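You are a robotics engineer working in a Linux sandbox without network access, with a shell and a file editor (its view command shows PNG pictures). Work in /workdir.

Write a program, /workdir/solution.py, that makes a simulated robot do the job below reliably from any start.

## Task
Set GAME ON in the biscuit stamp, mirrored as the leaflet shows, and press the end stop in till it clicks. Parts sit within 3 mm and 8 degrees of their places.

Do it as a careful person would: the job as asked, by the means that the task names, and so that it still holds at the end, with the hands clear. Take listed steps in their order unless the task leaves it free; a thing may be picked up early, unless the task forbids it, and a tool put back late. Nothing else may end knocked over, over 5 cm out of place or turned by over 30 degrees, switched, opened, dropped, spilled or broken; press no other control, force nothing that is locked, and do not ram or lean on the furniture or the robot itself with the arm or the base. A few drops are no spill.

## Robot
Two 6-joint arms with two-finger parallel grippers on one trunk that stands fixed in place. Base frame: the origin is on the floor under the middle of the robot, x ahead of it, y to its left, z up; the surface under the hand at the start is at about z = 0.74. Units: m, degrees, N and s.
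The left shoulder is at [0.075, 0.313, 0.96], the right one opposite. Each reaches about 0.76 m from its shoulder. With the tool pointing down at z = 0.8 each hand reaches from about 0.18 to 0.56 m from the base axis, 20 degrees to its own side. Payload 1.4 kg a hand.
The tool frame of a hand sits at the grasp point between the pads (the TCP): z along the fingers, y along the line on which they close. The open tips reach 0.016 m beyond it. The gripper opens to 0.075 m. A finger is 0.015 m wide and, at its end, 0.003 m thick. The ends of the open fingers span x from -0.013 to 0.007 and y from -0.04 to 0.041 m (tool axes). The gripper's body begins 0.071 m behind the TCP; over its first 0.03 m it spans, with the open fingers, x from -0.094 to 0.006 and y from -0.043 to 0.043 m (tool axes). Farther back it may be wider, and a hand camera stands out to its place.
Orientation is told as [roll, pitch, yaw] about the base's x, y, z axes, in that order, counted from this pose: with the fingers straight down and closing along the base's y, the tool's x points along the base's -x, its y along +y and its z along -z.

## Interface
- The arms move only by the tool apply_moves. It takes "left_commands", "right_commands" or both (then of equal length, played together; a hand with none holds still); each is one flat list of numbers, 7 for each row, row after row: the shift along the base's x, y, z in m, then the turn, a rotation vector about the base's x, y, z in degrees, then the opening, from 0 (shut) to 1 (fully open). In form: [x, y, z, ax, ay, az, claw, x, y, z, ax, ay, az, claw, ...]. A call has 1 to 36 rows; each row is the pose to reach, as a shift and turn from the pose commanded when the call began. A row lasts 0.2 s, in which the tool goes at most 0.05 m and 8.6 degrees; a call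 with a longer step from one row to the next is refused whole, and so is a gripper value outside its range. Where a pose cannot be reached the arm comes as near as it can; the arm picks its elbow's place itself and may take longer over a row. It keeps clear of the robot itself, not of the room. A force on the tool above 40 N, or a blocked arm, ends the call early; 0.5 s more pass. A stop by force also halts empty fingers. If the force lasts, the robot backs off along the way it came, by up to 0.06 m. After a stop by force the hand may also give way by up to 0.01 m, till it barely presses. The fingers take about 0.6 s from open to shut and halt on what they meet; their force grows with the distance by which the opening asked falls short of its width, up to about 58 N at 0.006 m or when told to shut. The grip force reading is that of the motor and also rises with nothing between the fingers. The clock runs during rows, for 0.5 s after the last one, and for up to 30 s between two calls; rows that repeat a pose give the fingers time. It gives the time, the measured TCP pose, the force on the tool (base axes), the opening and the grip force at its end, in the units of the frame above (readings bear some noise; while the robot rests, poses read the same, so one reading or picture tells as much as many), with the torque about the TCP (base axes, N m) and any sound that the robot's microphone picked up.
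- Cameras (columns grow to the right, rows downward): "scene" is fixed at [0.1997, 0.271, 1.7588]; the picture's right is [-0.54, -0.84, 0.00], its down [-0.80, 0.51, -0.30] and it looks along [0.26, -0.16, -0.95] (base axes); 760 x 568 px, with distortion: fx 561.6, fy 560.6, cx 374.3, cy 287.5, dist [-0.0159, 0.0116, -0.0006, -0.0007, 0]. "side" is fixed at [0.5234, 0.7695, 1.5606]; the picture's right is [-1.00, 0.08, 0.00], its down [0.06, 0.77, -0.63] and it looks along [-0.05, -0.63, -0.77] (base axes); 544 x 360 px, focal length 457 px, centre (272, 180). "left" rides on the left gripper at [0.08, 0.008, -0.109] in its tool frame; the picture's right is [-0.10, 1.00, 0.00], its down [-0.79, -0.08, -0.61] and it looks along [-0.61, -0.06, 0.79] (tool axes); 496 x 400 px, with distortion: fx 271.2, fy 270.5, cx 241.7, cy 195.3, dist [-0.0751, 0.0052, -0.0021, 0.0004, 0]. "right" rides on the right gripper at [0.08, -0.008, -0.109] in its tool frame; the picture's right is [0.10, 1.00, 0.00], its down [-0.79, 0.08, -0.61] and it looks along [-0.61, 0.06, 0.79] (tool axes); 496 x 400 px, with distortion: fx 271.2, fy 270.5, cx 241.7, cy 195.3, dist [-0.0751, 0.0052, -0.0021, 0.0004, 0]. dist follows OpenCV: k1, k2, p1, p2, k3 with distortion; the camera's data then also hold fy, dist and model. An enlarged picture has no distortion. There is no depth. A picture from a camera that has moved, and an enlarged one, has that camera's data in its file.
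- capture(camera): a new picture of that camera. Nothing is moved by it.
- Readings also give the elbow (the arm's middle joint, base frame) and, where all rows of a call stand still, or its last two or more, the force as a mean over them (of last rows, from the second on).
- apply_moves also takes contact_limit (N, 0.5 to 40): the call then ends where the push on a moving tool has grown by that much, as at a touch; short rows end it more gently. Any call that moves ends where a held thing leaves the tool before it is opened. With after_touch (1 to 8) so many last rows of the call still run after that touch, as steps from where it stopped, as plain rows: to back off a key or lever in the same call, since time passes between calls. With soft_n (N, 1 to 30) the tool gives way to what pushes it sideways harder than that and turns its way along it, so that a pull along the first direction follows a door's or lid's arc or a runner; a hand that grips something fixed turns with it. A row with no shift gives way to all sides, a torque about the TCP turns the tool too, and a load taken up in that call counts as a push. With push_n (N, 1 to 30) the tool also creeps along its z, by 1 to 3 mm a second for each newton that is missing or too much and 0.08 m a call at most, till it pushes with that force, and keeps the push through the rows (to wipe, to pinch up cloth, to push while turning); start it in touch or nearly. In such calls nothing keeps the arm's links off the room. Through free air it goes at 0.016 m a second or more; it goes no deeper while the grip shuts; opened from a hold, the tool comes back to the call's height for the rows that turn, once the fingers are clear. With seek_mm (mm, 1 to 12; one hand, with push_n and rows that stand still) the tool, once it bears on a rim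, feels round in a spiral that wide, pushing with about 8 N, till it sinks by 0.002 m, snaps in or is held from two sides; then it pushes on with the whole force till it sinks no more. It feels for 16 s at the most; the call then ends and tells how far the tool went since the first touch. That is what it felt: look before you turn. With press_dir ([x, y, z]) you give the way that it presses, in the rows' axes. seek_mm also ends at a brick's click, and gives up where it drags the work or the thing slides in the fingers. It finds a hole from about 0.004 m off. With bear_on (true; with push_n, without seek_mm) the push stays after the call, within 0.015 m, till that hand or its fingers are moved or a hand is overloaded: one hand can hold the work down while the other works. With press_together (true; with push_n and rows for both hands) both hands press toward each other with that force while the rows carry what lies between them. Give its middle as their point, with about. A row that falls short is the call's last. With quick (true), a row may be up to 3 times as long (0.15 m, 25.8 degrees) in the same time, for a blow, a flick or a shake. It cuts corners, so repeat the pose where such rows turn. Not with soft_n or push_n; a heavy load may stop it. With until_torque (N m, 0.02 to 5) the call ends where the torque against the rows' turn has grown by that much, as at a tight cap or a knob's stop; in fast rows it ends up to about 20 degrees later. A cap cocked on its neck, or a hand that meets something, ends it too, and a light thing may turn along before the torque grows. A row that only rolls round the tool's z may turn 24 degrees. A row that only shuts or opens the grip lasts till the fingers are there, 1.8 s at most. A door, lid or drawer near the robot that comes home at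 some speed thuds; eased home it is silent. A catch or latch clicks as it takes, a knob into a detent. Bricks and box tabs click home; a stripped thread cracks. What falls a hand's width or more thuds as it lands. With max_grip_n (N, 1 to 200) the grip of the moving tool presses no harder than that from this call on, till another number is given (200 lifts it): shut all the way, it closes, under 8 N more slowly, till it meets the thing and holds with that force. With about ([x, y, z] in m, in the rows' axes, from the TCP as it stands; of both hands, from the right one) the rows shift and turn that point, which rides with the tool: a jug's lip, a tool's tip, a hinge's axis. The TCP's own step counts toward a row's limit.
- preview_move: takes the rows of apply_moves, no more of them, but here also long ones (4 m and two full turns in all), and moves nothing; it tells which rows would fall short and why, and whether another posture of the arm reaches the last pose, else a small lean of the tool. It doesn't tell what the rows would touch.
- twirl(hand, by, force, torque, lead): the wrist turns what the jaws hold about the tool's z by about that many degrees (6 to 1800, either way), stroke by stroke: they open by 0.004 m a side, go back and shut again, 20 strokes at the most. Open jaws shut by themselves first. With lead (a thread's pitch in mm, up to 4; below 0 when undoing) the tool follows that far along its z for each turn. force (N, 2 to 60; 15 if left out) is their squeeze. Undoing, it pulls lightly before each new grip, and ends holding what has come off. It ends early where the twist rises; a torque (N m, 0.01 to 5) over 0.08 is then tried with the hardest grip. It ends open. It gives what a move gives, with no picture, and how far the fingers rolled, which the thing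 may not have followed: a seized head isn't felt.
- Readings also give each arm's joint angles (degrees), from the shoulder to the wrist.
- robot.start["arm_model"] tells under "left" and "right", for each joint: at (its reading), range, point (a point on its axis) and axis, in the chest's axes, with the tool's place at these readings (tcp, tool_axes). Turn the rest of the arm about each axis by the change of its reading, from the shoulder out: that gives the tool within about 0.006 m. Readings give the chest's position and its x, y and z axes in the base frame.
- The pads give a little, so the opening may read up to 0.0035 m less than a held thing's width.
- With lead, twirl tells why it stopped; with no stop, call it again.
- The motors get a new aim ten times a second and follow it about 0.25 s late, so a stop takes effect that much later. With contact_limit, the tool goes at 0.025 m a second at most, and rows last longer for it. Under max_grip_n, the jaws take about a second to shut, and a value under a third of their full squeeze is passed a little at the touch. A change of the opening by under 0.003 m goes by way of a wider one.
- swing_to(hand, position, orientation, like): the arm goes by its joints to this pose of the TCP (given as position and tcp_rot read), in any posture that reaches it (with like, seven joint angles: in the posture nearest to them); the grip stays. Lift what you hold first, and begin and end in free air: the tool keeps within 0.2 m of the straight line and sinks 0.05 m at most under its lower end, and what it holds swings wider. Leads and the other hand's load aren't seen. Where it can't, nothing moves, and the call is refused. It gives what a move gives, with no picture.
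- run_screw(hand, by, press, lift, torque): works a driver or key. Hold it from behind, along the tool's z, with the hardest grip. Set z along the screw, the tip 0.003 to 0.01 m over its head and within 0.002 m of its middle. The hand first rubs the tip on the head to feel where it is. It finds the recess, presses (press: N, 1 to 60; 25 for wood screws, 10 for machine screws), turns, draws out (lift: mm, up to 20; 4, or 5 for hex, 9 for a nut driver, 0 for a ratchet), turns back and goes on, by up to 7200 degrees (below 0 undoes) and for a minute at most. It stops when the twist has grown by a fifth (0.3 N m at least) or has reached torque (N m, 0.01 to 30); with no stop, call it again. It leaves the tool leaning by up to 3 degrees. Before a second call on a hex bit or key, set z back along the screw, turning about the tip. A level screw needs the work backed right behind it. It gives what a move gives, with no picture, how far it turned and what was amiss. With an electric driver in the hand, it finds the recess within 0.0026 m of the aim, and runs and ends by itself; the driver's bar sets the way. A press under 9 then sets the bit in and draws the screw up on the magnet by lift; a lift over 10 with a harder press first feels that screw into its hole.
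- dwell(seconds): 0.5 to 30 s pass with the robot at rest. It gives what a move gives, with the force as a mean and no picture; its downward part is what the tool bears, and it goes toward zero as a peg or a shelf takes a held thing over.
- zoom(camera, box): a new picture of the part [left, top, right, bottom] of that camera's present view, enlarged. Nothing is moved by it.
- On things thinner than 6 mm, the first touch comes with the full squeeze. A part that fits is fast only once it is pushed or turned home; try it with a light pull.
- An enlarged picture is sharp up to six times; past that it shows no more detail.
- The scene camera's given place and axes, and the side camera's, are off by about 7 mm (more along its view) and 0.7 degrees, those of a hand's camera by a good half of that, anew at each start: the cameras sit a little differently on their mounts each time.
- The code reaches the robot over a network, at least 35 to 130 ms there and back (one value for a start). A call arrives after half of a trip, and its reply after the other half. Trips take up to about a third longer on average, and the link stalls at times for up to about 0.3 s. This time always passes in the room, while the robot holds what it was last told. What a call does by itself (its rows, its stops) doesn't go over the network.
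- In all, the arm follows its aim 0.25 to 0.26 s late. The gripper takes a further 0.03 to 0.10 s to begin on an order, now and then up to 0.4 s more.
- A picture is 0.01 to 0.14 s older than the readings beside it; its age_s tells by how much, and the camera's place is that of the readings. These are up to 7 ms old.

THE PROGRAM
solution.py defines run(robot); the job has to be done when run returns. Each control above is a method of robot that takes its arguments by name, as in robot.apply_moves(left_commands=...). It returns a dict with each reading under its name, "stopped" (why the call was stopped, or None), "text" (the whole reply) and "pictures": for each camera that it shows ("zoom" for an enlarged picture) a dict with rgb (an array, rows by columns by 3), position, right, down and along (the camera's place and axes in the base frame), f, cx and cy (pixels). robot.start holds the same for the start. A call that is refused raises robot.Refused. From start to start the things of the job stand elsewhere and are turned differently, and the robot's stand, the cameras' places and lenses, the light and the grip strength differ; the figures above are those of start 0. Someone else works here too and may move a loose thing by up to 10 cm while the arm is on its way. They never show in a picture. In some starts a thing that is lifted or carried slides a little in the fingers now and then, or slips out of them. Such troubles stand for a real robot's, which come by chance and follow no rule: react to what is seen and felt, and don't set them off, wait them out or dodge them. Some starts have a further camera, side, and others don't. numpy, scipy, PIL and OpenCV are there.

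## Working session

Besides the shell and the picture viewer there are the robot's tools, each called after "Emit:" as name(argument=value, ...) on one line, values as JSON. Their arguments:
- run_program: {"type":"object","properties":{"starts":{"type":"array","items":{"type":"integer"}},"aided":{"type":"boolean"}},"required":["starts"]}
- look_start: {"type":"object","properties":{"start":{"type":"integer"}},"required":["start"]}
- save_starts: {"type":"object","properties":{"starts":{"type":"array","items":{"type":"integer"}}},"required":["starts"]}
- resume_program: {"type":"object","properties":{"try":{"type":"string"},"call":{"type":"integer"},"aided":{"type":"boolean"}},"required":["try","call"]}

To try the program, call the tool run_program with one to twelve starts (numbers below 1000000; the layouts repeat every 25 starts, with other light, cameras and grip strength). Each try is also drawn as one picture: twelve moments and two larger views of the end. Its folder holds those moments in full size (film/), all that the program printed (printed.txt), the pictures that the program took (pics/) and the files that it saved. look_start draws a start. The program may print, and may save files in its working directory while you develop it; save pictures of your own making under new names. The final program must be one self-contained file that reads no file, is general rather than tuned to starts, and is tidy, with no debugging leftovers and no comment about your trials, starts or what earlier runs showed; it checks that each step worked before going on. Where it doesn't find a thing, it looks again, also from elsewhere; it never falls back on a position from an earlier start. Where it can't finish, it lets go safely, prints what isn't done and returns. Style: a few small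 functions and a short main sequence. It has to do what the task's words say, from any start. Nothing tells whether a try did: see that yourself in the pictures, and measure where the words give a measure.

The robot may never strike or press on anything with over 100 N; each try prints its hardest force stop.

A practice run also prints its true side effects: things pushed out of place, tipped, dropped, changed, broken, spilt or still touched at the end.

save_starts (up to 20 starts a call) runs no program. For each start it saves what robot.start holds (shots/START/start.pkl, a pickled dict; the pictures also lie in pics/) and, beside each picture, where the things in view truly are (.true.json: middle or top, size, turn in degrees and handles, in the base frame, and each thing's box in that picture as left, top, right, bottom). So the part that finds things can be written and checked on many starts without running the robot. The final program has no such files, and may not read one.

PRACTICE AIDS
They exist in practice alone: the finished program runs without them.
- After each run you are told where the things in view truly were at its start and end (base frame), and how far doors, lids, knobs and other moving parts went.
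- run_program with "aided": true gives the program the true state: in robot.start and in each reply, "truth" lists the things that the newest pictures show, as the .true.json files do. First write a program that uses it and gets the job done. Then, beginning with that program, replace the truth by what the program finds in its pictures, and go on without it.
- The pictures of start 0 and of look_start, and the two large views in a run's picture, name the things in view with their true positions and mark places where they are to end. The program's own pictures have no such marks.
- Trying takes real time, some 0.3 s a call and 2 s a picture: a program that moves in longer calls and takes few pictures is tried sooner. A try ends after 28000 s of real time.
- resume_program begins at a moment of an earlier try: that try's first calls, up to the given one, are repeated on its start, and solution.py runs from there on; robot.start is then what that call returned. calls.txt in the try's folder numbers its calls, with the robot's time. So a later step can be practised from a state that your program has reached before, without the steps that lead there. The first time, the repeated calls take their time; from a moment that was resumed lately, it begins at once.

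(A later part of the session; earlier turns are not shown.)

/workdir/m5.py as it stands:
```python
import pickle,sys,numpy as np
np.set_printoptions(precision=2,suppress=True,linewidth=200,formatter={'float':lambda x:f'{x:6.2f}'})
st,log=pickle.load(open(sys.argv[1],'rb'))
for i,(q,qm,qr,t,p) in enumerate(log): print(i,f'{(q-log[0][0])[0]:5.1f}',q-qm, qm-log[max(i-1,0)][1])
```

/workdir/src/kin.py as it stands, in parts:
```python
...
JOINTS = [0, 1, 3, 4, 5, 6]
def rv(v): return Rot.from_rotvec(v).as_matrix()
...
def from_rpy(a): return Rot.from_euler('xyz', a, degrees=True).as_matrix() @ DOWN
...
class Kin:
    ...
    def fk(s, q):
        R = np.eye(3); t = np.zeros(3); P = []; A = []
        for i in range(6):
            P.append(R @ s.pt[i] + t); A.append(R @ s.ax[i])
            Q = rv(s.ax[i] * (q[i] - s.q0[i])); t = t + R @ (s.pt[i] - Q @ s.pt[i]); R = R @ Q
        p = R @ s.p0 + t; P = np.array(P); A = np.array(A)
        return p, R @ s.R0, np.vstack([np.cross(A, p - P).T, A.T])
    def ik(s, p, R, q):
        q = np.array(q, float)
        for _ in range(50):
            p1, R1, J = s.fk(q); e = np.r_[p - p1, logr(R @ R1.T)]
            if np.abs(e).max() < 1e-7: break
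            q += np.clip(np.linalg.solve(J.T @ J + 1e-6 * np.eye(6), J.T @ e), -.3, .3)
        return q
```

```bash
cd /workdir; python3 m5.py runs/005_start1/log.pkl
```

```text
0   0.0 [  0.07   0.40  -0.98  -0.58   0.60  -0.65] [  0.00   0.00   0.00   0.00   0.00   0.00]
1   2.5 [  0.47   1.16  -1.39   1.13   1.14   0.90] [  2.10   1.74  -2.08   0.79   1.96   0.94]
2   2.6 [  0.50   1.10  -0.78   0.61   0.54   0.81] [  0.07   0.16  -0.71   0.62   0.70   0.19]
3   2.7 [  0.42   1.16  -0.87   0.59   0.43   0.72] [  0.18   0.04  -0.02   0.11   0.21   0.20]
4   2.8 [  0.50   1.18  -0.87   0.59   0.58   0.79] [  0.02   0.08  -0.10   0.11  -0.05   0.03]
5   2.9 [  0.59   1.25  -0.99   0.73   0.68   0.88] [  0.01   0.03   0.02  -0.05   0.00   0.01]
6   3.0 [  0.51   1.37  -1.17   0.79   0.64   0.69] [  0.18  -0.02   0.08   0.04   0.14   0.29]
7   3.1 [  0.47   1.31  -1.17   0.73   0.57   0.53] [  0.13   0.16  -0.09   0.16   0.16   0.26]
8   3.2 [  0.52   1.30  -1.17   0.74   0.72   0.57] [  0.05   0.11  -0.11   0.09  -0.04   0.06]
9   3.3 [  0.48   1.45  -1.36   0.96   0.76   0.63] [  0.15  -0.05   0.09  -0.12   0.06   0.03]
10   3.4 [  0.55   1.29  -0.98   0.71   0.82   0.69] [  0.03   0.26  -0.48   0.36   0.04   0.05]
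11   3.5 [  0.62   1.37  -1.08   0.69   0.90   0.84] [  0.02   0.01  -0.00   0.11   0.02  -0.06]
12   3.6 [  0.39   1.26  -0.86   0.50   0.54   0.58] [  0.33   0.22  -0.32   0.29   0.45   0.36]
13   3.7 [  0.44   1.22  -0.79   0.37   0.52   0.60] [  0.05   0.14  -0.17   0.23   0.13   0.08]
14   3.8 [  0.53   1.30  -0.85   0.43   0.60   0.59] [  0.01   0.02  -0.04   0.04   0.02   0.11]
15   3.9 [  0.62   1.38  -0.93   0.52   0.70   0.68] [  0.01   0.01  -0.02   0.01   0.00   0.01]
16   4.0 [  0.56   1.29  -1.02   0.60   0.67   0.69] [  0.16   0.19  -0.01   0.02   0.13   0.09]
17   4.1 [  0.66   1.39  -1.11   0.68   0.77   0.79] [ -0.00  -0.01  -0.01   0.02  -0.00   0.00]
18   4.2 [  0.64   1.49  -1.21   0.78   0.86   0.87] [  0.12   0.00  -0.00   0.01   0.00   0.02]
19   4.3 [  0.73   1.58  -1.28   0.87   0.96   0.96] [  0.01   0.01  -0.02   0.01   0.00   0.01]
20   4.4 [  0.43   1.45  -1.31   0.77   0.57   0.61] [  0.40   0.23  -0.08   0.20   0.49   0.45]
21   4.5 [  0.53   1.49  -1.17   0.72   0.53   0.71] [ -0.01   0.06  -0.24   0.15   0.14  -0.01]
22   4.5 [  0.51   1.47  -1.12   0.70   0.53   0.69] [  0.02   0.03  -0.05   0.02   0.00   0.02]
23   4.5 [  0.51   1.43  -1.06   0.67   0.53   0.69] [  0.00   0.03  -0.06   0.02   0.00   0.00]
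24   4.5 [  0.49   1.40  -1.01   0.65   0.53   0.67] [  0.02   0.03  -0.05   0.02   0.00   0.02]
25   2.5 [ -0.37  -0.55   0.99  -1.15  -0.77  -0.75] [ -1.14  -0.04  -0.01  -0.21  -0.71  -0.58]
26   2.4 [ -0.20  -0.59   1.04  -1.04  -0.57  -0.55] [ -0.27  -0.06   0.06  -0.21  -0.30  -0.30]
27   2.3 [ -0.31  -0.74   1.23  -1.09  -0.55  -0.45] [  0.01   0.05  -0.09  -0.05  -0.12  -0.20]
28   2.2 [ -0.36  -0.89   1.37  -1.07  -0.45  -0.38] [ -0.05   0.04  -0.05  -0.13  -0.20  -0.17]
29   2.1 [ -0.41  -0.94   1.31  -1.03  -0.54  -0.42] [ -0.05  -0.04   0.17  -0.13  -0.01  -0.05]
30   2.0 [ -0.43  -1.05   1.26  -1.05  -0.57  -0.46] [ -0.07   0.01   0.15  -0.08  -0.06  -0.06]
31   1.9 [ -0.42  -1.06   0.28  -0.33  -0.57  -0.57] [ -0.11  -0.09   1.08  -0.82  -0.11   0.01]
32   1.8 [ -0.48  -1.14   0.35  -0.41  -0.66  -0.63] [ -0.04  -0.02   0.03  -0.02  -0.01  -0.04]
33   1.7 [ -0.34  -1.26   0.48  -0.55  -0.62  -0.69] [ -0.24   0.02  -0.03   0.04  -0.14  -0.04]
34   1.6 [ -0.33  -1.33   0.52  -0.35  -0.47  -0.54] [ -0.12  -0.03   0.05  -0.30  -0.24  -0.25]
35   1.5 [ -0.36  -1.39   0.53  -0.32  -0.46  -0.47] [ -0.06  -0.04   0.09  -0.13  -0.12  -0.17]
36   1.4 [ -0.42  -1.55   0.74  -0.54  -0.50  -0.54] [ -0.04   0.06  -0.10   0.13  -0.06  -0.03]
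37   1.3 [ -0.47  -1.70   0.94  -0.69  -0.59  -0.59] [ -0.05   0.05  -0.11   0.05  -0.01  -0.05]
38   1.2 [ -0.22  -1.71   0.70  -0.56  -0.35  -0.34] [ -0.35  -0.09   0.34  -0.23  -0.34  -0.34]
39   1.1 [ -0.34  -1.84   0.88  -0.70  -0.44  -0.36] [  0.02   0.03  -0.08   0.03  -0.01  -0.08]
40   1.0 [ -0.39  -1.66   0.66  -0.61  -0.49  -0.39] [ -0.05  -0.28   0.33  -0.19  -0.05  -0.07]
41   0.9 [ -0.33  -1.72   0.77  -0.74  -0.56  -0.33] [ -0.16  -0.04  -0.02   0.04  -0.03  -0.16]
42   0.8 [ -0.19  -1.45   0.17  -0.35  -0.40  -0.37] [ -0.24  -0.37   0.70  -0.49  -0.27  -0.06]
43   0.7 [ -0.24  -1.22  -0.15  -0.08  -0.43  -0.48] [ -0.05  -0.33   0.43  -0.37  -0.06   0.02]
44   0.6 [ -0.27  -1.28  -0.10  -0.12  -0.43  -0.51] [ -0.07  -0.04   0.05  -0.07  -0.10  -0.07]
45   0.5 [ -0.36  -1.37  -0.01  -0.23  -0.55  -0.70] [ -0.01  -0.01   0.01   0.01   0.02   0.09]
46   0.5 [ -0.34  -1.34  -0.03  -0.24  -0.54  -0.68] [ -0.02  -0.04   0.02   0.02  -0.00  -0.02]
47   0.5 [ -0.31  -1.33  -0.03  -0.25  -0.54  -0.65] [ -0.03  -0.01  -0.00   0.01  -0.01  -0.03]
48   0.5 [ -0.30  -1.31  -0.05  -0.24  -0.54  -0.64] [ -0.01  -0.01   0.02  -0.01  -0.00  -0.01]
49   0.2 [ -0.27  -1.16  -0.05  -0.23  -0.44  -0.56] [ -0.33  -0.46   0.30  -0.32  -0.40  -0.38]
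50  -0.1 [ -0.27  -1.36   0.11  -0.30  -0.64  -0.55] [ -0.30  -0.10   0.15  -0.23  -0.10  -0.31]
51  -0.4 [ -0.14  -1.33   0.27  -0.37  -0.39  -0.47] [ -0.43  -0.33   0.14  -0.23  -0.55  -0.38]
52  -0.7 [ -0.25  -1.68   0.62  -0.59  -0.54  -0.47] [ -0.19   0.05  -0.06  -0.08  -0.15  -0.30]
53  -1.0 [ -0.09  -1.57   0.54  -0.54  -0.35  -0.29] [ -0.45  -0.40   0.38  -0.35  -0.49  -0.49]
54  -1.3 [ -0.35  -1.80   0.77  -0.77  -0.53  -0.44] [ -0.04  -0.07   0.08  -0.07  -0.12  -0.15]
55  -2.3 [ -0.26  -1.15   0.20  -0.69  -0.79  -0.55] [ -1.09  -1.65   1.56  -1.08  -0.75  -0.89]
56  -3.3 [ -0.28  -1.39   0.53  -0.85  -0.79  -0.69] [ -0.99  -0.76   0.67  -0.83  -1.00  -0.86]
57  -4.3 [ -0.28  -1.50   0.43  -0.65  -0.80  -0.83] [ -0.99  -0.88   1.10  -1.20  -0.98  -0.86]
58   0.7 [  0.51   1.70  -1.80   1.93   1.54   1.81] [  4.21   1.80  -2.77   2.42   2.66   2.36]
59   5.7 [  0.47   1.37  -1.50   1.52   1.54   1.73] [  5.04   5.33  -5.30   5.41   5.00   5.08]
60   5.7 [  0.31   1.32  -1.29   0.74   0.70   1.07] [  0.16   0.04  -0.21   0.78   0.84   0.67]
61   5.7 [  0.32   1.30  -1.25   0.73   0.70   1.07] [ -0.01   0.02  -0.03   0.01  -0.00  -0.01]
62   8.7 [  0.60   1.37  -0.97   0.73   1.03   1.15] [  2.72   2.94  -3.28   3.00   2.67   2.92]
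63  11.7 [  0.62   1.30  -0.80   0.47   0.93   1.18] [  2.98   3.07  -3.17   3.25   3.10   2.97]
64  11.7 [  0.61   1.36  -0.90   0.44   0.86   1.15] [  0.01  -0.06   0.09   0.03   0.08   0.03]
65  11.7 [  0.61   1.36  -0.90   0.44   0.86   1.15] [  0.00   0.00   0.00   0.00   0.00   0.00]
```

```bash
cd /workdir; cat > m6.py <<'EOF'
import sys; sys.path.insert(0,'src')
from kin import *
import pickle
np.set_printoptions(precision=4,suppress=True,linewidth=200)
for s,h in ((0,'right'),(0,'left'),(3,'left'),(5,'right')):
    st=pickle.load(open(f'shots/{s}/start.pkl','rb'))
    K=Kin(st,h)
    q=np.radians([0,0,90,90,90,0])
    R = np.eye(3); t = np.zeros(3); P=[];A=[]
    for i in range(6):
        P.append(R @ K.pt[i] + t); A.append(R @ K.ax[i])
        Q = rv(K.ax[i] * (q[i] - K.q0[i])); t = t + R @ (K.pt[i] - Q @ K.pt[i]); R = R @ Q
    print(s,h); print(np.hstack([P,A])); p,R,_=K.fk(q); print(p,R.ravel())
st,log=pickle.load(open('runs/004_start0/log.pkl','rb'))
K=Kin(st,'right')
p=np.array([.45,-.08,.86]); R=from_rpy([0,-15,0]); q=K.q0
D=[];T=[]
for i,(tag,r,k) in enumerate(log[:125]):
    if tag=='cap': continue
    if tag=='mv': p=p+k['d']; R=rv(np.radians(k['a']))@R
    qc=K.ik(p,R,q); q=qc
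    qr=np.radians(np.array(r['right_joint angles'])[JOINTS])
    J=K.fk(qr)[2]
    if i>2: D.append(qc-qr); T.append(-J.T@np.r_[r['right_contact_force'],r['right_wrist_torque']])
D=np.array(D);T=np.array(T)
for j in range(6): print(j,np.polyfit(D[:,j],T[:,j],1),np.corrcoef(D[:,j],T[:,j])[0,1])
EOF
python3 m6.py
```

```text
0 right
[[ 0.0602 -0.2998  0.9191  0.      0.      1.    ]
 [ 0.0802 -0.2998  0.96   -0.0005  1.      0.    ]
 [ 0.0802 -0.2997  1.224  -0.0005  1.      0.    ]
 [ 0.3252 -0.2997  1.284  -0.0005  1.      0.    ]
 [ 0.3647 -0.2996  1.21   -1.     -0.0005  0.    ]
 [ 0.3252 -0.2996  1.1747 -0.     -0.0001 -1.    ]]
[ 0.2813 -0.2997  1.0437] [-1.     -0.0004 -0.     -0.0004  1.     -0.      0.     -0.     -1.    ]
0 left
[[ 0.06    0.3002  0.9191  0.      0.     -1.    ]
 [ 0.08    0.3002  0.96   -0.0004  1.      0.    ]
 [ 0.0799  0.3002  1.224  -0.0004  1.     -0.    ]
 [ 0.325   0.3003  1.284  -0.0004  1.      0.    ]
 [ 0.3645  0.3003  1.21    1.      0.0003 -0.0001]
 [ 0.325   0.3004  1.1747  0.0001 -0.      1.    ]]
[0.281  0.3003 1.0437] [-1.     -0.0004 -0.0001 -0.0004  1.      0.      0.0001  0.     -1.    ]
3 left
[[ 0.0601  0.2998  0.9192  0.      0.     -1.    ]
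 [ 0.0801  0.2998  0.9601  0.      1.      0.    ]
 [ 0.0801  0.2998  1.2241  0.      1.      0.    ]
 [ 0.3251  0.2998  1.2841  0.      1.      0.    ]
 [ 0.3645  0.2998  1.21    1.     -0.     -0.0002]
 [ 0.3251  0.2998  1.1748  0.0002  0.      1.    ]]
[0.2811 0.2998 1.0438] [-1.     -0.     -0.0002 -0.      1.     -0.      0.0002 -0.     -1.    ]
5 right
[[ 0.06   -0.3001  0.9192  0.      0.      1.    ]
 [ 0.08   -0.3001  0.9601 -0.      1.      0.    ]
 [ 0.0801 -0.3001  1.2241 -0.      1.      0.    ]
 [ 0.3251 -0.3001  1.2841 -0.      1.      0.    ]
 [ 0.3646 -0.3001  1.2101 -1.     -0.     -0.0001]
 [ 0.3251 -0.3001  1.1748  0.0001  0.0001 -1.    ]]
[ 0.2811 -0.3001  1.0438] [-1.     -0.0001  0.0001 -0.0001  1.      0.0001 -0.0001  0.0001 -1.    ]
0 [20.6813  0.0097] 0.4284363161708134
1 [-20.4053  -0.2157] -0.5392923979573211
2 [82.2147 -0.2118] 0.9357753120977084
3 [-61.0364  -0.3175] -0.8307835066002566
4 [-0.2976  0.0167] -0.026420166169990475
5 [3.6961 0.0179] 0.2885416761098792
```

```bash
cd /workdir
cat > src/arm.py <<'EOF'
import itertools

import cv2
import numpy as np

MM, DEG = 0.001, np.pi / 180
X, Y, Z = np.eye(3)
DOWN = np.diag([-1.0, 1.0, -1.0])


def turn(vector):
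    return cv2.Rodrigues(np.asarray(vector, float))[0]


def turn_vector(R):
    return cv2.Rodrigues(np.ascontiguousarray(R))[0].ravel()


def pose(R=np.eye(3), p=(0, 0, 0)):
    T = np.eye(4)
    T[:3, :3], T[:3, 3] = R, p
    return T


def inv(T):
    return pose(T[:3, :3].T, -T[:3, :3].T @ T[:3, 3])


def apply(T, points):
    return np.asarray(points) @ T[:3, :3].T + T[:3, 3]


def moved(T, step):
    """T shifted by step[:3] and turned about its own origin by step[3:], in base axes."""
    return pose(turn(step[3:]) @ T[:3, :3], T[:3, 3] + step[:3])


def raised(T, height):
    return pose(T[:3, :3], T[:3, 3] + height * Z)


def difference(goal, T):
    return np.r_[goal[:3, 3] - T[:3, 3], turn_vector(goal[:3, :3] @ T[:3, :3].T)]


def norm(v):
    return float(np.linalg.norm(v))


class Arm:
    """One arm: its kinematics, and moves that allow for the friction in its joints."""
    SHOULDER, UPPER, FORE = np.array([0.02, 0, 0.96]), np.array([0, 0, 0.264]), np.array([0.245, 0, 0.06])
    WRIST, TOOL = np.array([0, 0, -0.074]), np.array([-0.0439, 0, -0.1663])
    LOW = np.array([-100, -60, -52, -172, -80, -112]) * DEG
    HIGH = np.array([100, 112, 80, -6, 80, 112]) * DEG

    def __init__(self, robot, hand):
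        self.robot, self.hand = robot, hand
        self.side = 1 if hand == "left" else -1
        self.base = np.array([0.06, 0.3 * self.side, 0])
        self.band = np.array([[0.42, 1.3, 0.85, 0.7, 0.6, 0.62]] * 2) * DEG
        self.opening = 1.0
        self.read(robot.start)
        self.aim = self.q.copy()
        self.way = np.zeros(6)

    def frames(self, q):
        R, p, axes, points = np.eye(3), self.base, [], []
        links = (self.SHOULDER, self.UPPER, self.FORE, self.WRIST, 0 * Z, self.TOOL)
        for angle, axis, link in zip(q, (Z, Y, Y, Y, X, Z), links):
            axes.append(R @ axis)
            points.append(p)
            R = R @ turn(axis * angle)
            p = p + R @ link
        return pose(R @ DOWN, p), np.array(axes), np.array(points)

    def forward(self, q):
        return self.frames(q)[0]

    def jacobian(self, q):
        T, axes, points = self.frames(q)
        return np.vstack([np.cross(axes, T[:3, 3] - points).T, axes.T])

    def inverse(self, T, margin=0.0):
        """The joint angles for a tool pose, or None if it is out of reach."""
        R = T[:3, :3] @ DOWN
        wrist = T[:3, 3] - R @ self.TOOL - self.base
        heading = np.arctan2(wrist[1], wrist[0])
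        back = turn(-heading * Z)
        R = back @ R
        pitch = np.arctan2(R[0, 2], R[2, 2])
        reach = back @ wrist - turn(pitch * Y) @ self.WRIST - self.SHOULDER
        a, b, c = norm(self.UPPER), norm(self.FORE), norm(reach)
        if not abs(a - b) < c < a + b:
            return None
        bend = np.arccos((c * c - a * a - b * b) / (2 * a * b))
        shoulder = np.arctan2(reach[0], reach[2]) - np.arctan2(b * np.sin(bend), a + b * np.cos(bend))
        elbow = bend - np.arctan2(self.FORE[0], self.FORE[2])
        q = np.array([heading, shoulder, elbow, pitch - shoulder - elbow,
                      -np.arcsin(np.clip(R[1, 2], -1, 1)), np.arctan2(R[1, 0], R[1, 1])])
        return q if np.all(q > self.LOW + margin) and np.all(q < self.HIGH - margin) else None

    def read(self, reply):
        get = lambda name: reply[f"{self.hand}_{name}"]
        roll, pitch, yaw = np.array(get("tcp_rot")) * DEG
        self.T = pose(turn(yaw * Z) @ turn(pitch * Y) @ turn(roll * X) @ DOWN, get("position"))
        q = (np.delete(get("joint angles"), 2) - [0, 0, 90, 90, 90, 0]) * DEG
        self.q = q * [-self.side, 1, 1, 1, self.side, self.side]
        self.T = pose(self.forward(self.q)[:3, :3], self.T[:3, 3])
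        self.gap, self.force = get("finger_gap"), np.array(get("contact_force"))
        self.reply = reply

    def send(self, aims, opening=None, **options):
        """Plays joint aims, one for each row."""
        self.opening = self.opening if opening is None else opening
        for first in range(0, len(aims), 36):
            begin, part = self.forward(self.aim), aims[first:first + 36]
            steps = [difference(self.forward(q), begin) for q in part]
            rows = [float(v) for s in steps for v in (*s[:3], *s[3:] / DEG, self.opening)]
            self.read(self.robot.apply_moves(**{f"{self.hand}_commands": rows}, **options))
            self.aim = part[-1].copy()
            if self.reply["stopped"]:
                self.aim = self.q.copy()
                return False
        return True

    def follow(self, path, lead=0.85, pace=1.0, opening=None, rest=2, **options):
        """Goes through joint positions, with each aim ahead by its joint's friction band."""
        start, at, aim, aims = self.q.copy(), self.q, self.aim, []
        slack, way = self.aim - self.q, self.way.copy()
        for q in path:
            going = np.abs(q - at) > 0.02 * DEG
            sign = np.sign(q - at)
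            band = np.where(sign > 0, self.band[0], self.band[1]) * lead
            onward = (sign == way) & (slack * sign > 0.5 * band) & (slack * sign < 2 * band)
            slack = np.where(going & ~onward, sign * band, slack)
            way = np.where(going, sign, way)
            step = difference(self.forward(q + slack), self.forward(aim))
            count = int(max(norm(step[:3]) / 0.035, np.abs(q + slack - aim).sum() / (9 * DEG),
                            norm(step[3:]) / (7 * DEG)) / pace) + 1
            aims += list(np.linspace(aim, q + slack, count + 1)[1:])
            at, aim = q, q + slack
        done = self.send(aims + [aim] * rest, opening, **options)
        self.way = way
        return done

    def learn(self, before):
        travel, slack = self.q - before, self.aim - self.q
        for j in np.flatnonzero((np.abs(travel) > 0.25 * DEG) & (np.sign(travel) == self.way)):
            band = self.band[0 if travel[j] > 0 else 1]
            band[j] += 0.35 * np.clip(slack[j] * self.way[j] - band[j], -0.5 * DEG, 0.5 * DEG)

    def correction(self, goal, weights):
        """The joint step that best removes the error, leaving joints at rest where that is surer."""
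        J, error = self.jacobian(self.q) * weights[:, None], difference(goal, self.T) * weights
        best = (error @ error, np.zeros(6))
        for chosen in itertools.product((False, True), repeat=6):
            chosen, step = np.array(chosen), np.zeros(6)
            if chosen.any():
                step[chosen] = np.linalg.lstsq(J[:, chosen], error, rcond=None)[0]
                scatter = np.where(np.sign(step) == self.way, 0.08, 0.16) * DEG * chosen
                cost = norm(error - J @ step) ** 2 + np.sum((J * scatter) ** 2)
                best = min(best, (cost, step), key=lambda pair: pair[0])
        return best[1]

    def settle(self, goal, across=0.7 * MM, height=1.0 * MM, angle=0.8 * DEG, tries=8):
        weights = 1 / np.array([across, across, height, angle, angle, angle])
        for attempt in range(tries + 1):
            error = difference(goal, self.T) * weights
            if max(norm(error[:2]), abs(error[2]), norm(error[3:])) < 1:
                return True
            before, step = self.q.copy(), self.correction(goal, weights)
            if attempt == tries or not step.any():
                return False
            self.follow([self.q + step], rest=1)
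            self.learn(before)

    def line(self, goal, pace=1.0, **options):
        step = difference(goal, self.T)
        count = int(max(norm(step[:3]) / (0.02 * pace), norm(step[3:]) / (6 * DEG))) + 1
        path = [self.inverse(moved(self.T, step * (i + 1) / count), -4 * DEG) for i in range(count)]
        before = self.q.copy()
        done = self.follow([q for q in path if q is not None], **options)
        self.learn(before)
        return done
EOF
cat src/arm.py > solution.py; cat >> solution.py <<'EOF'

import pickle
def proj(p,P):
    d=np.array(P)-p['position']; z=d@p['along']
    return np.array([p['cx']+p['f']*(d@p['right'])/z, p['cy']+p['f']*(d@p['down'])/z])
def tool(p,yaw,tilt): return pose(turn(yaw*DEG*Z)@turn(-tilt*DEG*Y)@DOWN,p)
def run(robot):
    np.set_printoptions(precision=2,suppress=True,linewidth=200)
    log=[]
    tr={t['name']:t for t in robot.start['truth']}
    L,R=Arm(robot,'left'),Arm(robot,'right')
    def jump(a,T):
        q=a.inverse(T); a.follow([q]); 
    def sync(a,p):
        a.read(robot.swing_to(hand=a.hand,position=p,orientation=[0,-15,0])); a.aim=a.inverse(tool(p,0,15)); a.send([a.aim]*2)
    sync(L,[0.33,0.3,0.9]); sync(R,[0.33,-0.3,0.9])
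    print('model',difference(L.T,L.forward(L.q))[:3]/MM)
    def snap(a,tag,boxes):
        ps=[robot.capture(camera=a.hand)['pictures'][a.hand]]+[robot.zoom(camera=a.hand,box=b)['pictures']['zoom'] for b in boxes]
        log.append(dict(tag=tag,hand=a.hand,q=a.q.copy(),aim=a.aim.copy(),T=a.T.copy(),gap=a.gap,pics=ps))
    c=np.array(tr['biscuit stamp']['centre'])
    def go(a,T):
        jump(a,T); t=a.reply['t']; e0=difference(T,a.T); ok=a.settle(T); e=difference(T,a.T)
        print(a.hand,ok,e0[:3]/MM,e[:3]/MM,e[3:]/DEG,round((a.reply['t']-t)/0.9),a.band.ravel()/DEG)
    B=[[130,40,370,234]]
    for dx,dy,dz,yaw,tilt in [(0,0,.1,0,10),(0.03,0,.08,0,20),(0.07,0,.05,0,20),(-0.04,0,.06,0,0),(0,0,.08,-60,10),(0,0,.08,-100,0),(0,0,.08,45,0),(0.06,0,0.06,-80,25)]:
        go(L,tool(c+[dx,dy,dz],yaw,tilt)); snap(L,'stamp',B)
    go(L,tool(c+[0.03,0,.06],0,15))
    for k in range(2):
      for d in ([3,0,0],[-3,0,0],[0,3,0],[0,-3,0],[0,0,-3],[0,0,3]):
        T=moved(L.T,np.r_[d,0,0,0]*MM); t=L.reply['t']; ok=L.settle(T); e=difference(T,L.T); print(d,ok,e[:3]/MM,e[3:]/DEG,round((L.reply['t']-t)/0.9))
        if k==0: snap(L,'small',B)
    go(L,tool([0.33,0.3,0.9],0,15))
    for n in ('green letter tile','purple letter tile','end stop'):
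        if n not in tr: continue
        p=np.array(tr[n]['centre'])
        go(R,tool(p+[0,0,0.07],10,15)); go(R,tool(p+[0,0,0.045],10,15)); snap(R,n,[[180,60,320,173]])
        go(R,tool(p+[0,0,0.07],10,15))
    # fingers seen from the other hand
    go(R,tool([0.40,-0.02,0.85],0,0))
    for o in (0.0,0.4):
        R.send([R.aim]*4,o); snap(R,'fingers',[[180,130,320,243]])
    go(L,tool([0.40,0.14,0.88],-90,30))
    for yaw in (0,60):
        go(R,tool([0.40,-0.02,0.85],yaw,0))
        p=robot.capture(camera='left')['pictures']['left']; u,v=proj(p,R.T[:3,3]+[0,0,0.01])
        snap(L,'other',[[int(u-60),int(v-48),int(u+60),int(v+48)]]); log[-1]['other']=R.T.copy()
    pickle.dump((robot.start,log),open('log.pkl','wb'))
EOF
```

```text
(no output)
```

Emit:
run_program(starts=[2], aided=true)

```text
start 2: the program ran to its end; ended at 249 s after 231 calls; force stops 0; side effects: none; picture: runs/006_start2/film.png
truly, at the start (base frame, m): biscuit stamp middle [0.446, 0.098, 0.756], turned -2.0 degrees; purple letter tile middle [0.456, -0.037, 0.75], turned -157.0 degrees; blue letter tile middle [0.539, -0.022, 0.75], turned 27.0 degrees; blank tile middle [0.571, 0.175, 0.749], turned -38.0 degrees; green letter tile middle [0.473, 0.019, 0.75], turned -138.0 degrees; pink letter tile middle [0.621, 0.362, 0.75], turned -157.0 degrees; orange letter tile middle [0.405, -0.099, 0.75], turned 90.0 degrees; red letter tile middle [0.351, 0.295, 0.75], turned 0.0 degrees; end stop middle [0.44, -0.149, 0.753], turned 9.0 degrees; brown letter tile middle [0.469, -0.22, 0.754], turned -98.0 degrees; cream tile tray middle [0.505, -0.17, 0.745], turned -90.0 degrees; teal letter tile middle [0.5, 0.306, 0.754], turned -93.0 degrees; grey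 tile tray middle [0.5, 0.306, 0.745], turned -93.0 degrees
truly, at the end (base frame, m): biscuit stamp middle [0.446, 0.098, 0.756], turned -2.0 degrees; purple letter tile middle [0.456, -0.037, 0.75], turned -157.0 degrees; blue letter tile middle [0.539, -0.022, 0.75], turned 27.0 degrees; blank tile middle [0.571, 0.175, 0.749], turned -38.0 degrees; green letter tile middle [0.473, 0.019, 0.75], turned -138.0 degrees; pink letter tile middle [0.621, 0.362, 0.75], turned -157.0 degrees; orange letter tile middle [0.405, -0.099, 0.75], turned 90.0 degrees; red letter tile middle [0.351, 0.295, 0.75], turned 0.0 degrees; end stop middle [0.44, -0.149, 0.753], turned 9.0 degrees; cream tile tray middle [0.505, -0.17, 0.745], turned -90.0 degrees; teal letter tile middle [0.5, 0.306, 0.754], turned -93.0 degrees; grey tile tray middle [0.5, 0.306, 0.745], turned -93.0 degrees; brown letter tile middle [0.469, -0.22, 0.754], turned -98.0 degrees; stamp leaflet middle [0.751, 0.049, 0.873], turned -84.0 degrees
.6] [0.08 0.14 0.03] 5 [0.42 1.25 0.64 0.44 0.56 0.62 0.42 1.68 0.72 0.79 0.48 0.55]
[3, 0, 0] False [0.7 0.  0.3] [0.01 1.29 0.17] 9
[-3, 0, 0] False [-0.1  0.8 -0.3] [0.54 0.1  0.01] 10
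[0, 3, 0] False [-0.8  1.  -0.5] [-0.66  0.3   0.11] 10
[0, -3, 0] True [ 0.4  0.5 -0.2] [0.05 0.35 0.06] 4
[0, 0, -3] False [ 1.9 -1.2  1.1] [-0.05  0.26 -0.15] 10
[0, 0, 3] True [ 0.2  0.1 -0.1] [0.14 0.49 0.07] 6
[3, 0, 0] True [ 0.6 -0.3  0.6] [-0.16  0.75 -0.14] 5
[-3, 0, 0] False [-0.2  0.3 -1.4] [0.66 0.45 0.22] 9
[0, 3, 0] True [-0.2  0.6  0.5] [-0.58  0.39 -0.12] 2
[0, -3, 0] True [ 0.3  0.1 -0.2] [ 0.11  0.57 -0.07] 6
[0, 0, -3] False [-1.5  1.1 -0.4] [0.25 0.76 0.06] 9
[0, 0, 3] True [ 0.  -0.2  0.7] [-0.03  0.09  0.19] 2
left True [-4.8  0.5 -6.3] [ 0.5 -0.1  0.8] [-0.12 -0.5   0.07] 3 [0.42 0.95 0.49 0.55 0.45 0.44 0.35 1.47 0.72 0.69 0.35 0.66]
right False [ 2.4 -1.4 -0.6] [0.6 1.  0.5] [0.9  0.17 0.1 ] 9 [0.42 1.25 0.85 0.68 0.6  0.62 0.42 1.3  0.59 0.7  0.65 0.62]
right True [ 1.   1.  -1.4] [0.4 0.4 0.7] [-0.06 -0.1   0.08] 5 [0.42 1.25 0.83 0.68 0.6  0.62 0.42 1.3  0.59 0.78 0.65 0.56]
right True [3.3 0.8 6.9] [0.1 0.2 0.6] [ 0.73 -0.   -0.06] 2 [0.42 1.25 0.83 0.64 0.6  0.62 0.42 1.3  0.59 0.78 0.59 0.56]
right True [-0.2  0.2 -2.5] [-0.2 -0.5  0. ] [-0.16  0.24 -0.19] 1 [0.42 1.25 0.92 0.64 0.6  0.52 0.42 1.3  0.59 0.88 0.59 0.56]
right False [ 2.8 -1.2  1.2] [0.2 0.1 0.9] [0.46 0.97 0.26] 9 [0.42 1.25 0.67 0.62 0.49 0.48 0.42 1.37 0.59 0.79 0.6  0.43]
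right True [0.1 0.  1. ] [ 0.2  0.3 -0.8] [0.03 0.03 0.03] 3 [0.42 1.25 0.67 0.65 0.49 0.48 0.42 1.37 0.67 0.79 0.6  0.43]
right True [-0.4 -0.1  0.2] [-0.4 -0.1  0.2] [-0.06 -0.13  0.06] 0 [0.42 1.25 0.67 0.65 0.49 0.48 0.42 1.37 0.67 0.79 0.6  0.43]
right True [ 3.2 -0.5  2.2] [-0.6 -0.2  0.3] [ 0.25  0.74 -0.18] 2 [0.42 1.25 0.67 0.65 0.49 0.48 0.42 1.4  0.67 0.7  0.65 0.43]
right True [ 0.9  0.8 -0.9] [-0.4 -0.2  0. ] [-0.08 -0.26 -0.06] 2 [0.42 1.16 0.67 0.65 0.49 0.48 0.42 1.4  0.68 0.7  0.65 0.43]
right True [ 0.2 -0.8 -1.9] [0.1 0.2 0.4] [ 0.54  0.27 -0.  ] 2 [0.42 1.16 0.67 0.65 0.49 0.48 0.42 1.4  0.68 0.7  0.53 0.35]
left True [ 1.6 -1.1  0.9] [-0.3  0.2 -0.9] [-0.25 -0.1   0.28] 5 [0.42 1.05 0.49 0.61 0.45 0.44 0.35 1.47 0.98 0.69 0.35 0.63]
right True [-1.1  1.   1. ] [-0.3  0.4  0.7] [ 0.04 -0.22 -0.3 ] 8 [0.42 1.16 0.67 0.65 0.56 0.51 0.42 1.4  0.68 0.7  0.53 0.35]
right True [ 1.4  1.  -1.2] [0.3 0.2 0.4] [ 0.07 -0.08 -0.2 ] 1 [0.42 1.21 0.67 0.65 0.56 0.5  0.42 1.4  0.77 0.7  0.53 0.35]
```

```bash
cd /workdir; cat runs/006_start2/printed.txt
```

```text
model [-0.03  0.35 -0.17]
left True [2.1 0.6 0.7] [-0.2 -0.2  0.1] [-0.51  0.23 -0.24] 5 [0.42 1.3  0.85 0.7  0.56 0.63 0.42 1.3  0.89 0.7  0.6  0.62]
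left True [ 1.9 -1.5  4.4] [-0.3  0.  -0.1] [0.44 0.07 0.22] 2 [0.42 1.3  0.85 0.7  0.56 0.63 0.42 1.38 0.89 0.66 0.56 0.58]
left False [ 1.2  1.2 -0.7] [-0.6  0.2 -1.4] [ 0.11 -0.75  0.22] 9 [0.42 1.35 0.85 0.59 0.56 0.63 0.42 1.38 0.9  0.66 0.48 0.58]
left True [0.5 0.  3.5] [0.2 0.1 0.8] [-0.04  0.58  0.4 ] 8 [0.42 1.35 0.63 0.55 0.56 0.63 0.42 1.55 0.9  0.66 0.48 0.58]
left True [ 2.6 -2.6  1. ] [ 0.4  0.3 -0.9] [0.08 0.04 0.4 ] 1 [0.42 1.35 0.63 0.55 0.56 0.63 0.42 1.55 0.98 0.66 0.48 0.56]
left True [-0.6  0.5 -1.2] [ 0.6 -0.1 -0.3] [-0.13 -0.39  0.2 ] 8 [0.42 1.26 0.63 0.44 0.56 0.63 0.42 1.55 0.9  0.66 0.48 0.61]
left True [-1.7 -0.3  2.3] [ 0.  -0.6  0.1] [-0.05  0.13 -0.2 ] 2 [0.42 1.26 0.64 0.44 0.56 0.63 0.42 1.66 0.9  0.66 0.48 0.61]
left False [ 0.7 -0.1 -1.3] [ 0.6 -0.8  1.2] [-0.09 -0.52  0.46] 9 [0.42 1.25 0.64 0.44 0.56 0.57 0.42 1.66 0.72 0.66 0.48 0.55]
left True [ 1.  -0.7  1.3] [-0.4  0.5 -0.6] [0.08 0.14 0.03] 5 [0.42 1.25 0.64 0.44 0.56 0.62 0.42 1.68 0.72 0.79 0.48 0.55]
[3, 0, 0] False [0.7 0.  0.3] [0.01 1.29 0.17] 9
[-3, 0, 0] False [-0.1  0.8 -0.3] [0.54 0.1  0.01] 10
[0, 3, 0] False [-0.8  1.  -0.5] [-0.66  0.3   0.11] 10
[0, -3, 0] True [ 0.4  0.5 -0.2] [0.05 0.35 0.06] 4
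[0, 0, -3] False [ 1.9 -1.2  1.1] [-0.05  0.26 -0.15] 10
[0, 0, 3] True [ 0.2  0.1 -0.1] [0.14 0.49 0.07] 6
[3, 0, 0] True [ 0.6 -0.3  0.6] [-0.16  0.75 -0.14] 5
[-3, 0, 0] False [-0.2  0.3 -1.4] [0.66 0.45 0.22] 9
[0, 3, 0] True [-0.2  0.6  0.5] [-0.58  0.39 -0.12] 2
[0, -3, 0] True [ 0.3  0.1 -0.2] [ 0.11  0.57 -0.07] 6
[0, 0, -3] False [-1.5  1.1 -0.4] [0.25 0.76 0.06] 9
[0, 0, 3] True [ 0.  -0.2  0.7] [-0.03  0.09  0.19] 2
left True [-4.8  0.5 -6.3] [ 0.5 -0.1  0.8] [-0.12 -0.5   0.07] 3 [0.42 0.95 0.49 0.55 0.45 0.44 0.35 1.47 0.72 0.69 0.35 0.66]
right False [ 2.4 -1.4 -0.6] [0.6 1.  0.5] [0.9  0.17 0.1 ] 9 [0.42 1.25 0.85 0.68 0.6  0.62 0.42 1.3  0.59 0.7  0.65 0.62]
right True [ 1.   1.  -1.4] [0.4 0.4 0.7] [-0.06 -0.1   0.08] 5 [0.42 1.25 0.83 0.68 0.6  0.62 0.42 1.3  0.59 0.78 0.65 0.56]
right True [3.3 0.8 6.9] [0.1 0.2 0.6] [ 0.73 -0.   -0.06] 2 [0.42 1.25 0.83 0.64 0.6  0.62 0.42 1.3  0.59 0.78 0.59 0.56]
right True [-0.2  0.2 -2.5] [-0.2 -0.5  0. ] [-0.16  0.24 -0.19] 1 [0.42 1.25 0.92 0.64 0.6  0.52 0.42 1.3  0.59 0.88 0.59 0.56]
right False [ 2.8 -1.2  1.2] [0.2 0.1 0.9] [0.46 0.97 0.26] 9 [0.42 1.25 0.67 0.62 0.49 0.48 0.42 1.37 0.59 0.79 0.6  0.43]
right True [0.1 0.  1. ] [ 0.2  0.3 -0.8] [0.03 0.03 0.03] 3 [0.42 1.25 0.67 0.65 0.49 0.48 0.42 1.37 0.67 0.79 0.6  0.43]
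right True [-0.4 -0.1  0.2] [-0.4 -0.1  0.2] [-0.06 -0.13  0.06] 0 [0.42 1.25 0.67 0.65 0.49 0.48 0.42 1.37 0.67 0.79 0.6  0.43]
right True [ 3.2 -0.5  2.2] [-0.6 -0.2  0.3] [ 0.25  0.74 -0.18] 2 [0.42 1.25 0.67 0.65 0.49 0.48 0.42 1.4  0.67 0.7  0.65 0.43]
right True [ 0.9  0.8 -0.9] [-0.4 -0.2  0. ] [-0.08 -0.26 -0.06] 2 [0.42 1.16 0.67 0.65 0.49 0.48 0.42 1.4  0.68 0.7  0.65 0.43]
right True [ 0.2 -0.8 -1.9] [0.1 0.2 0.4] [ 0.54  0.27 -0.  ] 2 [0.42 1.16 0.67 0.65 0.49 0.48 0.42 1.4  0.68 0.7  0.53 0.35]
left True [ 1.6 -1.1  0.9] [-0.3  0.2 -0.9] [-0.25 -0.1   0.28] 5 [0.42 1.05 0.49 0.61 0.45 0.44 0.35 1.47 0.98 0.69 0.35 0.63]
right True [-1.1  1.   1. ] [-0.3  0.4  0.7] [ 0.04 -0.22 -0.3 ] 8 [0.42 1.16 0.67 0.65 0.56 0.51 0.42 1.4  0.68 0.7  0.53 0.35]
right True [ 1.4  1.  -1.2] [0.3 0.2 0.4] [ 0.07 -0.08 -0.2 ] 1 [0.42 1.21 0.67 0.65 0.56 0.5  0.42 1.4  0.77 0.7  0.53 0.35]
```

```bash
cd /workdir; cat > tools.py <<'EOF'
import cv2, numpy as np, pickle
def br(im): return np.clip(im.astype(float)*(235/np.percentile(im,99.7)),0,255).astype(np.uint8)
def sheet(ims,name,cols=4,w=440,rgb=True):
    h=int(w*0.8); out=[]
    for im in ims:
        s=min(w/im.shape[1],h/im.shape[0]); r=cv2.resize(im,None,fx=s,fy=s,interpolation=cv2.INTER_AREA if s<1 else cv2.INTER_CUBIC)
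        c=np.zeros((h,w,3),np.uint8); c[:r.shape[0],:r.shape[1]]=r[:h,:w]; out.append(c[...,::-1] if rgb else c)
    while len(out)%cols: out.append(out[0]*0)
    cv2.imwrite('/workdir/pics/'+name,np.vstack([np.hstack(out[i:i+cols]) for i in range(0,len(out),cols)]))
EOF
python3 -c "
from tools import *
st,log=pickle.load(open('runs/006_start2/log.pkl','rb'))
print([l['tag'] for l in log])
sel=[log[i]['pics'][1]['rgb'] for i in (0,2,3,4,14,15,16,17,18,19,20)]+[log[-1]['pics'][0]['rgb']]
sheet([br(s) for s in sel],'a.png')
"
```

```text
['stamp', 'stamp', 'stamp', 'stamp', 'stamp', 'stamp', 'stamp', 'stamp', 'small', 'small', 'small', 'small', 'small', 'small', 'green letter tile', 'purple letter tile', 'end stop', 'fingers', 'fingers', 'other', 'other']
```

View /workdir/pics/a.png

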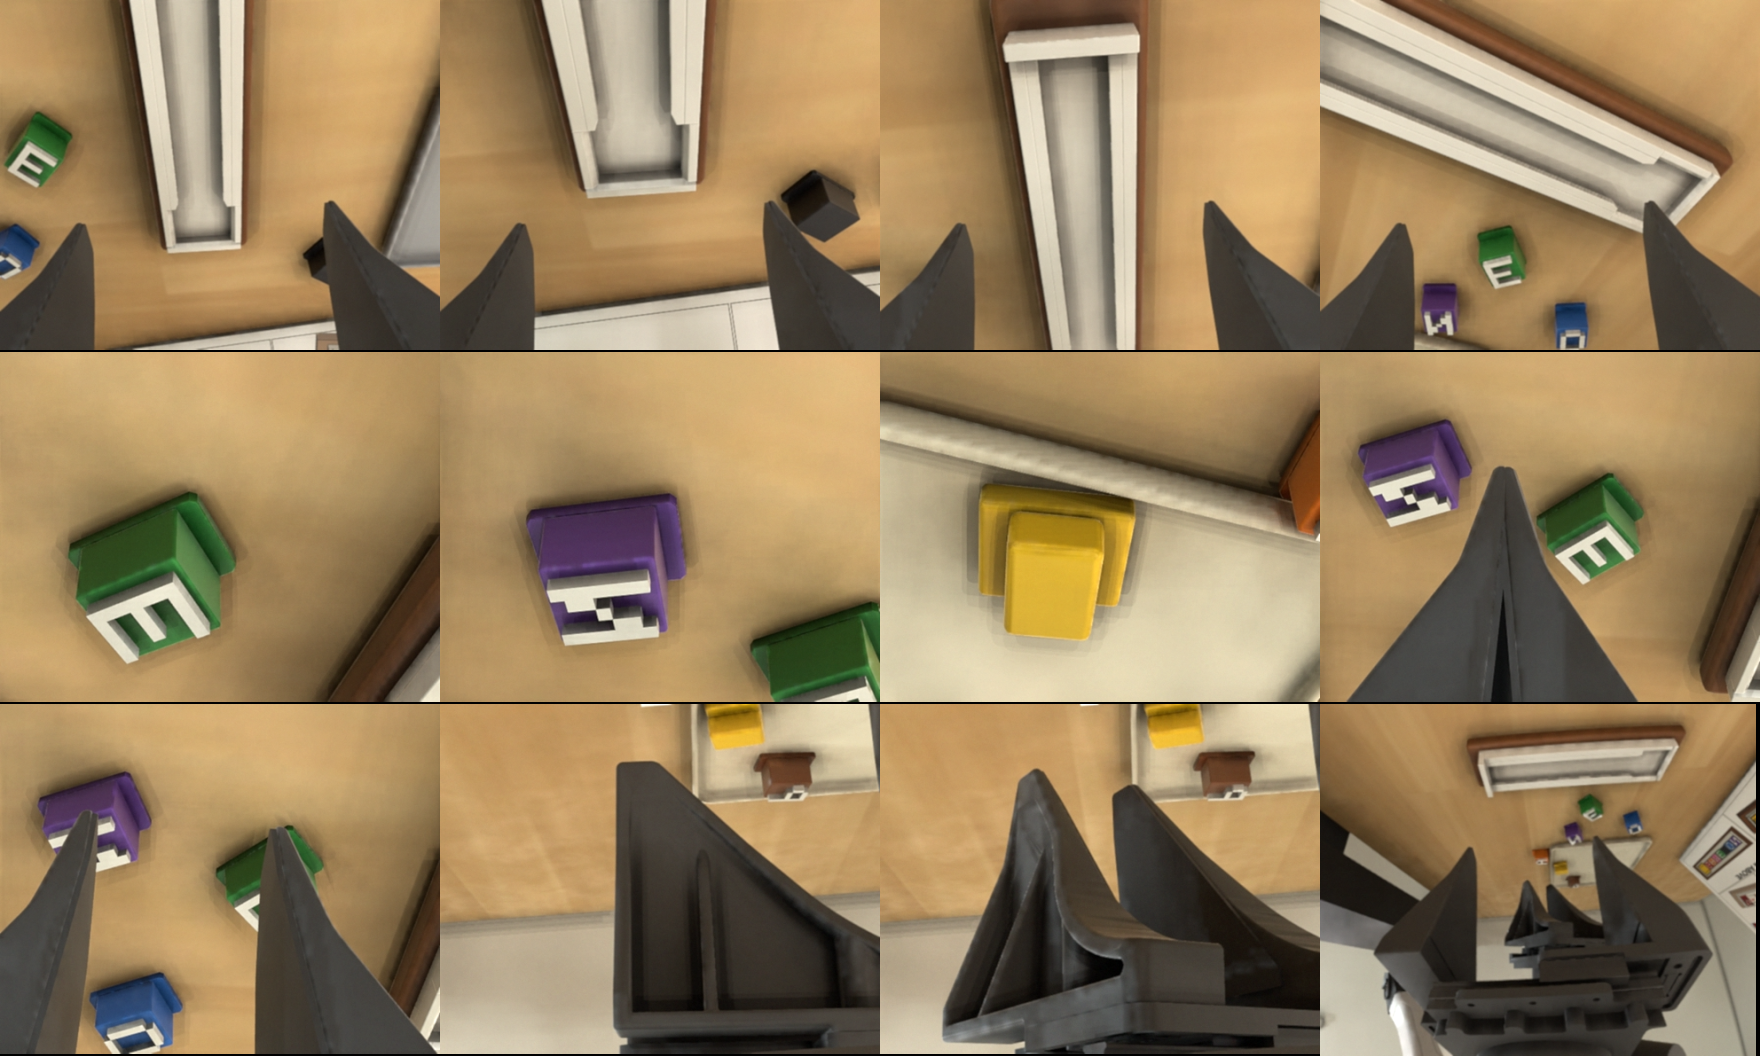

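```bash
cd /workdir; cat > m7.py <<'EOF'
from tools import *
import json, collections
np.set_printoptions(precision=2,suppress=True,linewidth=200)
D=collections.defaultdict(list)
for s in range(12):
    d=pickle.load(open(f'shots/{s}/start.pkl','rb'))
    for c in d['pictures']:
        im=d['pictures'][c]['rgb'].astype(float)
        lg=np.log(im+6)
        a=lg[...,0]-lg[...,1]; b=lg[...,1]-lg[...,2]
        m=(a>.1)&(a<.4)&(b>.25)&(b<.7)
        tab=np.median(im[m],0)
        D['table '+c].append([np.median(a[m]),np.median(b[m]),tab.mean()])
        if c not in('scene','side'): continue
        for t in json.load(open(f'shots/{s}/pics/000_{c}.true.json'))['things']:
            if 'box' not in t or 'shirt' in t['name'] or 'leaflet' in t['name']: continue
            l,tp,r,bt=t['box']
            A=a[tp:bt,l:r].ravel()-np.median(a[m]); B=b[tp:bt,l:r].ravel()-np.median(b[m]); V=im[tp:bt,l:r].mean(2).ravel()/tab.mean()
            if len(A)<50: continue
            if 'tray' in t['name']: k=np.arange(len(A))
            elif 'blank' in t['name']: k=np.argsort(V)[:len(A)//4]
            elif 'stamp' in t['name']: k=np.argsort(-V)[:len(A)//10]
            else: k=np.argsort(-np.hypot(A+.1,B+.2))[:len(A)//5]
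            D[t['name']].append([np.median(A[k]),np.median(B[k]),np.median(V[k])])
for k,v in D.items():
    v=np.array(v); print(f'{k:22s}',len(v),np.median(v,0),v.min(0),v.max(0))
EOF
python3 m7.py
```

```text
table scene            12 [ 0.19  0.39 81.5 ] [ 0.14  0.33 72.  ] [ 0.27  0.45 96.67]
biscuit stamp          24 [-0.18 -0.3   1.54] [-0.19 -0.32  1.11] [-0.15 -0.28  1.81]
purple letter tile     21 [ 0.14 -0.89  0.47] [ 0.06 -1.    0.41] [ 0.22 -0.68  0.67]
blue letter tile       24 [-0.53 -0.76  0.52] [-0.85 -0.87  0.36] [-0.31 -0.6   0.69]
blank tile             24 [-0.07 -0.2   0.25] [-0.22 -0.38  0.09] [0.05 0.08 0.44]
green letter tile      22 [-0.77  0.37  0.36] [-0.98  0.07  0.22] [-0.29  0.68  0.5 ]
pink letter tile       24 [ 0.54 -0.63  0.72] [ 0.35 -0.71  0.42] [ 0.65 -0.48  0.93]
orange letter tile     22 [0.41 0.62 0.52] [0.26 0.21 0.41] [0.49 1.03 0.74]
red letter tile        22 [ 0.77 -0.1   0.44] [ 0.43 -0.31  0.32] [1.08 0.01 0.58]
end stop               23 [0.04 1.08 0.64] [0.02 0.75 0.45] [0.09 1.6  1.2 ]
cream tile tray        22 [-0.15 -0.22  1.  ] [-0.17 -0.33  0.4 ] [-0.13 -0.19  1.39]
table right            12 [ 0.17  0.38 84.33] [ 0.13  0.3  68.  ] [  0.24   0.44 106.  ]
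table left             12 [ 0.18  0.38 90.33] [ 0.12  0.31 82.  ] [  0.25   0.44 127.67]
table side             12 [ 0.18  0.39 95.5 ] [ 0.14  0.32 68.67] [  0.23   0.44 140.  ]
brown letter tile      19 [0.19 0.03 0.34] [-0.18 -0.34  0.19] [0.23 0.38 0.52]
teal letter tile       21 [-0.98 -0.33  0.46] [-1.2  -0.35  0.32] [-0.71 -0.32  0.69]
grey tile tray         22 [-0.19 -0.35  1.09] [-0.21 -0.36  0.43] [-0.13 -0.28  1.43]
```

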